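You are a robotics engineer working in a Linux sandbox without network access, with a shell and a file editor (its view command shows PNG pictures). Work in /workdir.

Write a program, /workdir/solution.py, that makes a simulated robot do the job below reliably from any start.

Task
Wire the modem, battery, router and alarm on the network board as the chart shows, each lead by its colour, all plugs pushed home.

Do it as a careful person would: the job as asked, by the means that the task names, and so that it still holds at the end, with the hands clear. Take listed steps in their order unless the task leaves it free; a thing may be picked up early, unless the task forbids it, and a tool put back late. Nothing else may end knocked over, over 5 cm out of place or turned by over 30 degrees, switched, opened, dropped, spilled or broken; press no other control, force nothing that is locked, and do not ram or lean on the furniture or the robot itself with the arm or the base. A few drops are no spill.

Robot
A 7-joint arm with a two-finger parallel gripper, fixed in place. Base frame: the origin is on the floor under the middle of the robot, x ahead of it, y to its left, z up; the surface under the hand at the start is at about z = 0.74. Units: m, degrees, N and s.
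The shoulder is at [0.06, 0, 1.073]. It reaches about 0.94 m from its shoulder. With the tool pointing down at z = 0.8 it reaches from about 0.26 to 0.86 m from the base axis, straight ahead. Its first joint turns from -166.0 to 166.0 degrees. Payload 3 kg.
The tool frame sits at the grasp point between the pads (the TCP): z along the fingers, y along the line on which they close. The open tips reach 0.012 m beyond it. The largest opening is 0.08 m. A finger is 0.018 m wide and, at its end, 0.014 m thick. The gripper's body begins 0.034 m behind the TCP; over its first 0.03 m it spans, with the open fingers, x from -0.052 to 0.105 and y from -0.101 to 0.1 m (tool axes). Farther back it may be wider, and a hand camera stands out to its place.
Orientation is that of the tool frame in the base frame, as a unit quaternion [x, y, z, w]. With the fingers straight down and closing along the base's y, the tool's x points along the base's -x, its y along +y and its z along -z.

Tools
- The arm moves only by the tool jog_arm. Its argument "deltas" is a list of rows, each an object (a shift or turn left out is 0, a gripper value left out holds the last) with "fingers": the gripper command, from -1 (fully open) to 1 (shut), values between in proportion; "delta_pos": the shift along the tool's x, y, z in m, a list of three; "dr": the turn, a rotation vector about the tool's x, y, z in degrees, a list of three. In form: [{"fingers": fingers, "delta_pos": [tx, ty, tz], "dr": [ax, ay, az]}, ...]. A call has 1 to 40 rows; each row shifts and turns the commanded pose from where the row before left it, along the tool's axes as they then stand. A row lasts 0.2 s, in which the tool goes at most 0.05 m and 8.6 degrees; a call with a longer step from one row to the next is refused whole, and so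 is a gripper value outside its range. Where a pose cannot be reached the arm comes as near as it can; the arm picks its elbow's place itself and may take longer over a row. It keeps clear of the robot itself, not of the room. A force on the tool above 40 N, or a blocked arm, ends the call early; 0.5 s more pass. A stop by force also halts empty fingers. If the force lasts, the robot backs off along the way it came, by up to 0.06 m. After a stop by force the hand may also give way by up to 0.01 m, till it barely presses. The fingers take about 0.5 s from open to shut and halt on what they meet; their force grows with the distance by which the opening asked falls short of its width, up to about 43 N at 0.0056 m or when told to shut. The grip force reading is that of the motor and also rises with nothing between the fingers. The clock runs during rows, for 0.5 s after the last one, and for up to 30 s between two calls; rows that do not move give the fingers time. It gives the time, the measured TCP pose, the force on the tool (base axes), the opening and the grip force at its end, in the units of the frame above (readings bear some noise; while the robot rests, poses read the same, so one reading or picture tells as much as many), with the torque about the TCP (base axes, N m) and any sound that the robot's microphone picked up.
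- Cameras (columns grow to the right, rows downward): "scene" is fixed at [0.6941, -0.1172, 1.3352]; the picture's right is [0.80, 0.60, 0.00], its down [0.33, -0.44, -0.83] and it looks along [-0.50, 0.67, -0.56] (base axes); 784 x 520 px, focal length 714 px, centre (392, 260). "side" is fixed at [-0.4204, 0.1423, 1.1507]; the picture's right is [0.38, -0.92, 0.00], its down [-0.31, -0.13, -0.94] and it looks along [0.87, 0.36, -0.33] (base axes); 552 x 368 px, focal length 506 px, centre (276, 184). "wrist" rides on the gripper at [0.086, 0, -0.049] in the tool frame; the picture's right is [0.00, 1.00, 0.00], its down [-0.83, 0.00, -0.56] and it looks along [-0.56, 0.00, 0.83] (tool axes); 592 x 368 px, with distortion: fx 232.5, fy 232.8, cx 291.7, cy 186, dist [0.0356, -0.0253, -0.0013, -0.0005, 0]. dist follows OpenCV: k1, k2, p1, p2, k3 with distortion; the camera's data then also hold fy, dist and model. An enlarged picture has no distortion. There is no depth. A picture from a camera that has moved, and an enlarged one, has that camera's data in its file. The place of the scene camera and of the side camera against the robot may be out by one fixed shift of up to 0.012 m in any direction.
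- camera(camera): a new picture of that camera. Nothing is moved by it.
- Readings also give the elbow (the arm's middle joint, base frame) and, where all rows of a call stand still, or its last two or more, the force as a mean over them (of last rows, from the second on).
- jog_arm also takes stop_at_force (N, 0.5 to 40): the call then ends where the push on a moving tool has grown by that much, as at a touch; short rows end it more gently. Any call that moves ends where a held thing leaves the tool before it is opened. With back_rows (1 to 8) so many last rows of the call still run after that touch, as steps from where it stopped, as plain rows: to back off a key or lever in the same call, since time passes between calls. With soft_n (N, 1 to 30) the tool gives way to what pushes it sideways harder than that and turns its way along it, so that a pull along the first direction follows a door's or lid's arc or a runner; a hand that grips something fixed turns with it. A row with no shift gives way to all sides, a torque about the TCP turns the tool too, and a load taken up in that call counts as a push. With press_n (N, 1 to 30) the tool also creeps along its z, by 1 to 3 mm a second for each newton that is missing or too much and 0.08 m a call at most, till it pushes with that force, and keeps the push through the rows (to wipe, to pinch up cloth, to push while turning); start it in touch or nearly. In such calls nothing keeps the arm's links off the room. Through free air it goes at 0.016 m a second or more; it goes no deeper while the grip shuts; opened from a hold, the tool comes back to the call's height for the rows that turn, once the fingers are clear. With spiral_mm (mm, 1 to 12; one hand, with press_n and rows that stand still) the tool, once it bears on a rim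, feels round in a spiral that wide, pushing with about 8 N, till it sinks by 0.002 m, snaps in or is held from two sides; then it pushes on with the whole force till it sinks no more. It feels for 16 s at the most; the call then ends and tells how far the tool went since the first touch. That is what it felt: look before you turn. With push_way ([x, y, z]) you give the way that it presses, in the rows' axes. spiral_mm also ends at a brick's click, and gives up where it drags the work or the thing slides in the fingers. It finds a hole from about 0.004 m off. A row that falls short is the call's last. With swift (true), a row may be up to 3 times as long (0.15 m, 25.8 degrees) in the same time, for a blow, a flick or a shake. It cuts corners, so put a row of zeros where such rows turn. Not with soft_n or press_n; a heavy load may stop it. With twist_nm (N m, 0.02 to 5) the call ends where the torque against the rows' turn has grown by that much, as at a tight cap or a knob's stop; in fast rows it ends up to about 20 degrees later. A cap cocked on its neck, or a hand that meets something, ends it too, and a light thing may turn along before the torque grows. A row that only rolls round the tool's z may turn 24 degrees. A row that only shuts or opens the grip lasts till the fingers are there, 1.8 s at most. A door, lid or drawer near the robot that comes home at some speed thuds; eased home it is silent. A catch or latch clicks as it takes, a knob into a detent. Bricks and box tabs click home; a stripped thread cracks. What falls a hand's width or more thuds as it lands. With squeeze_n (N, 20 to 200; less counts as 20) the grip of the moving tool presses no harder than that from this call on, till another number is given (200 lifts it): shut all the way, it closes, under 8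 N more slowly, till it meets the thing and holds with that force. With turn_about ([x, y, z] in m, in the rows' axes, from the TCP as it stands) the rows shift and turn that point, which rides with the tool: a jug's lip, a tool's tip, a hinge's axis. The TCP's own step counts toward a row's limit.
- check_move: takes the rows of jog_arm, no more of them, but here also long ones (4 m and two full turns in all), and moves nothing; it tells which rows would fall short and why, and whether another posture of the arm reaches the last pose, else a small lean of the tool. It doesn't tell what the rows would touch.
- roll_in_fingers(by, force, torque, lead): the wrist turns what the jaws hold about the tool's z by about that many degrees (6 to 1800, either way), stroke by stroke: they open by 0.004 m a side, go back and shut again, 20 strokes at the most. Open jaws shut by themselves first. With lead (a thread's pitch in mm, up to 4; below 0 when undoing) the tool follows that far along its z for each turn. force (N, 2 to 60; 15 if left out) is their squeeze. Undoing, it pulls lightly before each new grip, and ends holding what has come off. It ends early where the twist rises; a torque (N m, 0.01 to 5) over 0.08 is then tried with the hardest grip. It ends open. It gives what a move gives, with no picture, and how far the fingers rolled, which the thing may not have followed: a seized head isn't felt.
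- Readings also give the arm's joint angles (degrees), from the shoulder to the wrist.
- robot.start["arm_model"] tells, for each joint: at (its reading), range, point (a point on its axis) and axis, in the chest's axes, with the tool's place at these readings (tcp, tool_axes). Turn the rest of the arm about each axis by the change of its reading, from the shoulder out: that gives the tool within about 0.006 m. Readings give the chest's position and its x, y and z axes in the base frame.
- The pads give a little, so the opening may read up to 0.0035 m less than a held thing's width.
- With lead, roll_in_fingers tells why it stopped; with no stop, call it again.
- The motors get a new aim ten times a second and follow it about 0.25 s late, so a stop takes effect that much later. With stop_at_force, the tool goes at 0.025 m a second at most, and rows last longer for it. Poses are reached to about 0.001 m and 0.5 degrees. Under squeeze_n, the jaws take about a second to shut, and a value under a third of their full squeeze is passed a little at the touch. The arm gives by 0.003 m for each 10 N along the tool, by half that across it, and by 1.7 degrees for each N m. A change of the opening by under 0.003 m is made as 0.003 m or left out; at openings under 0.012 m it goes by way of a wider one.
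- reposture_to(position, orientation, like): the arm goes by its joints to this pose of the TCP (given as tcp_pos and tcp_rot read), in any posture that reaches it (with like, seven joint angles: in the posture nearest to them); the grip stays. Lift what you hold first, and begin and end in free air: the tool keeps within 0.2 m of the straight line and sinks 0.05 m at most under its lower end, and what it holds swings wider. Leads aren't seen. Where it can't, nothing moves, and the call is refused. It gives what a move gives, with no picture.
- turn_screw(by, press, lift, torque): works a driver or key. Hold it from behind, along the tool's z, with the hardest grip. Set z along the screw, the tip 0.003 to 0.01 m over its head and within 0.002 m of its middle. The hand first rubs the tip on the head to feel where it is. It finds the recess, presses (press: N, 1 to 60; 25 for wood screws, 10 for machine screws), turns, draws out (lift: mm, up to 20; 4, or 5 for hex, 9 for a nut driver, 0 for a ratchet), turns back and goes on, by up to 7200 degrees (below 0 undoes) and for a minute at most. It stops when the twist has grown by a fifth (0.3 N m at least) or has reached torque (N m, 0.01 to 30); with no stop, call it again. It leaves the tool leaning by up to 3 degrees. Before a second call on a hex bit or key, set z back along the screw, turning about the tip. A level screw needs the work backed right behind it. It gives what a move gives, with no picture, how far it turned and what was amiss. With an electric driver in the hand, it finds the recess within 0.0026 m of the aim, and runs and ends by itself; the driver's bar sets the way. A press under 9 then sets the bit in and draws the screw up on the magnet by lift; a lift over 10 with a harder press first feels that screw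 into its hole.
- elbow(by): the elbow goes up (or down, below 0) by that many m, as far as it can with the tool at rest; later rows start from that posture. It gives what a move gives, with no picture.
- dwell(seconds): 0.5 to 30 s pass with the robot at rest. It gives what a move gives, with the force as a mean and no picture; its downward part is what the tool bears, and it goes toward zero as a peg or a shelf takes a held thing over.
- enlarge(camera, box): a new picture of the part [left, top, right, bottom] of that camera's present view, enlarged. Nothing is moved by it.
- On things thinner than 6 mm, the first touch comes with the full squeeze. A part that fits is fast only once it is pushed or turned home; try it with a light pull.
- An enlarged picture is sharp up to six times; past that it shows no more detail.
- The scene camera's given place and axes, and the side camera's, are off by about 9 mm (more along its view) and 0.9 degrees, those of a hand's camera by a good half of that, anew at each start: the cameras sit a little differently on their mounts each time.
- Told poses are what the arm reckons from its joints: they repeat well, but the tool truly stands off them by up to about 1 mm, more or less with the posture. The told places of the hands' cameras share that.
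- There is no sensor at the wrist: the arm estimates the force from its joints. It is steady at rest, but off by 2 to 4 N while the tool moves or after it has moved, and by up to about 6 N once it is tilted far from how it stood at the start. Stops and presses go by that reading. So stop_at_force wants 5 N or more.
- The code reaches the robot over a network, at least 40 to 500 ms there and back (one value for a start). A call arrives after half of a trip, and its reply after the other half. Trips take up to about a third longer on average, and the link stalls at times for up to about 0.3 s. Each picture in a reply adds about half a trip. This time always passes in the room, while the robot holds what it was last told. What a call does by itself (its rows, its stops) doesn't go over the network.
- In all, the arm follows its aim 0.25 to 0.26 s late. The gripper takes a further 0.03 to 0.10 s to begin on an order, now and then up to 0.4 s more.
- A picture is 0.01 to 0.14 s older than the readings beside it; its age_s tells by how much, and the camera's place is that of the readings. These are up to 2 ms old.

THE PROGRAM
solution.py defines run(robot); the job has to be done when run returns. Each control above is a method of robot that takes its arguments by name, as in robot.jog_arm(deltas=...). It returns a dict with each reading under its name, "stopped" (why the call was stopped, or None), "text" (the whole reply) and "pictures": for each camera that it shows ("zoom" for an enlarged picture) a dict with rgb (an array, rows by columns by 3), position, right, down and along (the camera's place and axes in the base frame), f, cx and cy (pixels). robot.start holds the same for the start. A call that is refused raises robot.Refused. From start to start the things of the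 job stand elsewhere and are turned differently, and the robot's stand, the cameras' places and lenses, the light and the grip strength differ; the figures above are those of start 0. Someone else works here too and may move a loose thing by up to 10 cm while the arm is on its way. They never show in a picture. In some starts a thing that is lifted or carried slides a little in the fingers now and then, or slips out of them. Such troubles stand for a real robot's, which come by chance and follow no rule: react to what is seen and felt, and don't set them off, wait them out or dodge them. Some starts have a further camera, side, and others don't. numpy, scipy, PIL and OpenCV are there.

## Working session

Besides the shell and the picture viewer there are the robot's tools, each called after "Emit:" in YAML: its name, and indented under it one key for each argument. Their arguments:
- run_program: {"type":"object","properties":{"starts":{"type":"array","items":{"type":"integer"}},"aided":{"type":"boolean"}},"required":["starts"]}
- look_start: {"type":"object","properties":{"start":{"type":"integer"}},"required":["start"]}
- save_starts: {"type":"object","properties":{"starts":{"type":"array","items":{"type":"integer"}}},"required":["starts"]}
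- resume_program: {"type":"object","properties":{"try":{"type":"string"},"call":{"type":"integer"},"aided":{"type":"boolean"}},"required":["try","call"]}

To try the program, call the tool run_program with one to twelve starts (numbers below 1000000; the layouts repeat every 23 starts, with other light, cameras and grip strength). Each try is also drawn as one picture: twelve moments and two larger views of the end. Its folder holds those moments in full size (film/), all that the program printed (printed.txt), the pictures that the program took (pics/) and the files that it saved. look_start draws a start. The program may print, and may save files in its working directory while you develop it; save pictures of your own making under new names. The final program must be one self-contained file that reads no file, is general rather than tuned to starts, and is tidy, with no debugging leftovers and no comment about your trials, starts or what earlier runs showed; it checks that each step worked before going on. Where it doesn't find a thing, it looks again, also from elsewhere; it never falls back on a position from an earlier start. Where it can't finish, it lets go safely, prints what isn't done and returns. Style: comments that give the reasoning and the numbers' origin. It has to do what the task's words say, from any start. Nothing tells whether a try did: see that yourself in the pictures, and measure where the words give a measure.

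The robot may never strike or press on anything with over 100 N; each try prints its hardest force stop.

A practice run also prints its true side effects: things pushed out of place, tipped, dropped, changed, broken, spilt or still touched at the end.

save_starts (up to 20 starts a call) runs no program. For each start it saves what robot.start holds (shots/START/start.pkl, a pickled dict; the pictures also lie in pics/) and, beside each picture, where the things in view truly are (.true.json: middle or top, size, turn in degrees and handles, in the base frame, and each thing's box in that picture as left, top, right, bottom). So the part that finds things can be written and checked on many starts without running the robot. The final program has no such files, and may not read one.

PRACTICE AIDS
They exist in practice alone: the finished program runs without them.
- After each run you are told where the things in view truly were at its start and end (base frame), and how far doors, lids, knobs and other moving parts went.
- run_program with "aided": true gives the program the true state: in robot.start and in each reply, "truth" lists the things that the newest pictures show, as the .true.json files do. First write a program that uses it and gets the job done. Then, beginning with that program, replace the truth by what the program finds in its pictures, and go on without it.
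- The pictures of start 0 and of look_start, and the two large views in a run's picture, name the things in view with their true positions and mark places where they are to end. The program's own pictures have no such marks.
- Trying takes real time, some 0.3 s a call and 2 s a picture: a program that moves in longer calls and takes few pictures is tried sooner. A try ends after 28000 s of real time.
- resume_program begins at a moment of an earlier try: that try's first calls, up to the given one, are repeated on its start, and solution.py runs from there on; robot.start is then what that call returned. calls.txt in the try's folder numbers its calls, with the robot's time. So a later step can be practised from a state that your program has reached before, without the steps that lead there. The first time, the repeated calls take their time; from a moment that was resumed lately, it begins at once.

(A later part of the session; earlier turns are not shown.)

View /workdir/view/ends037.png

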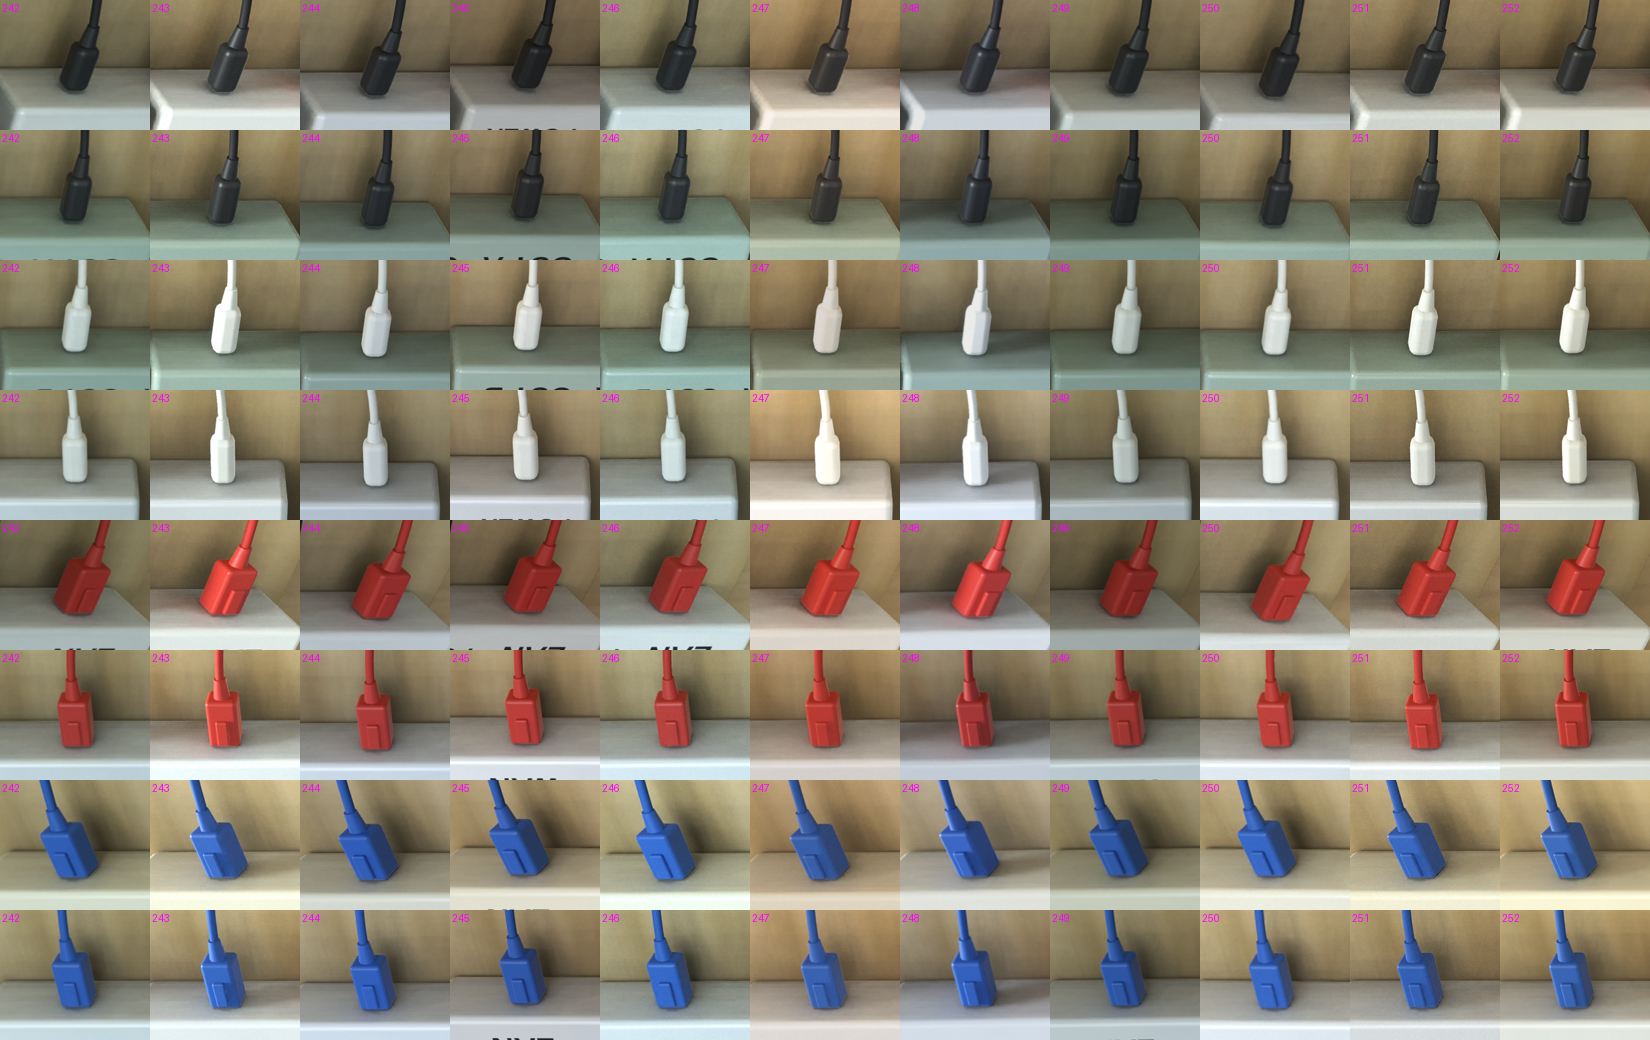

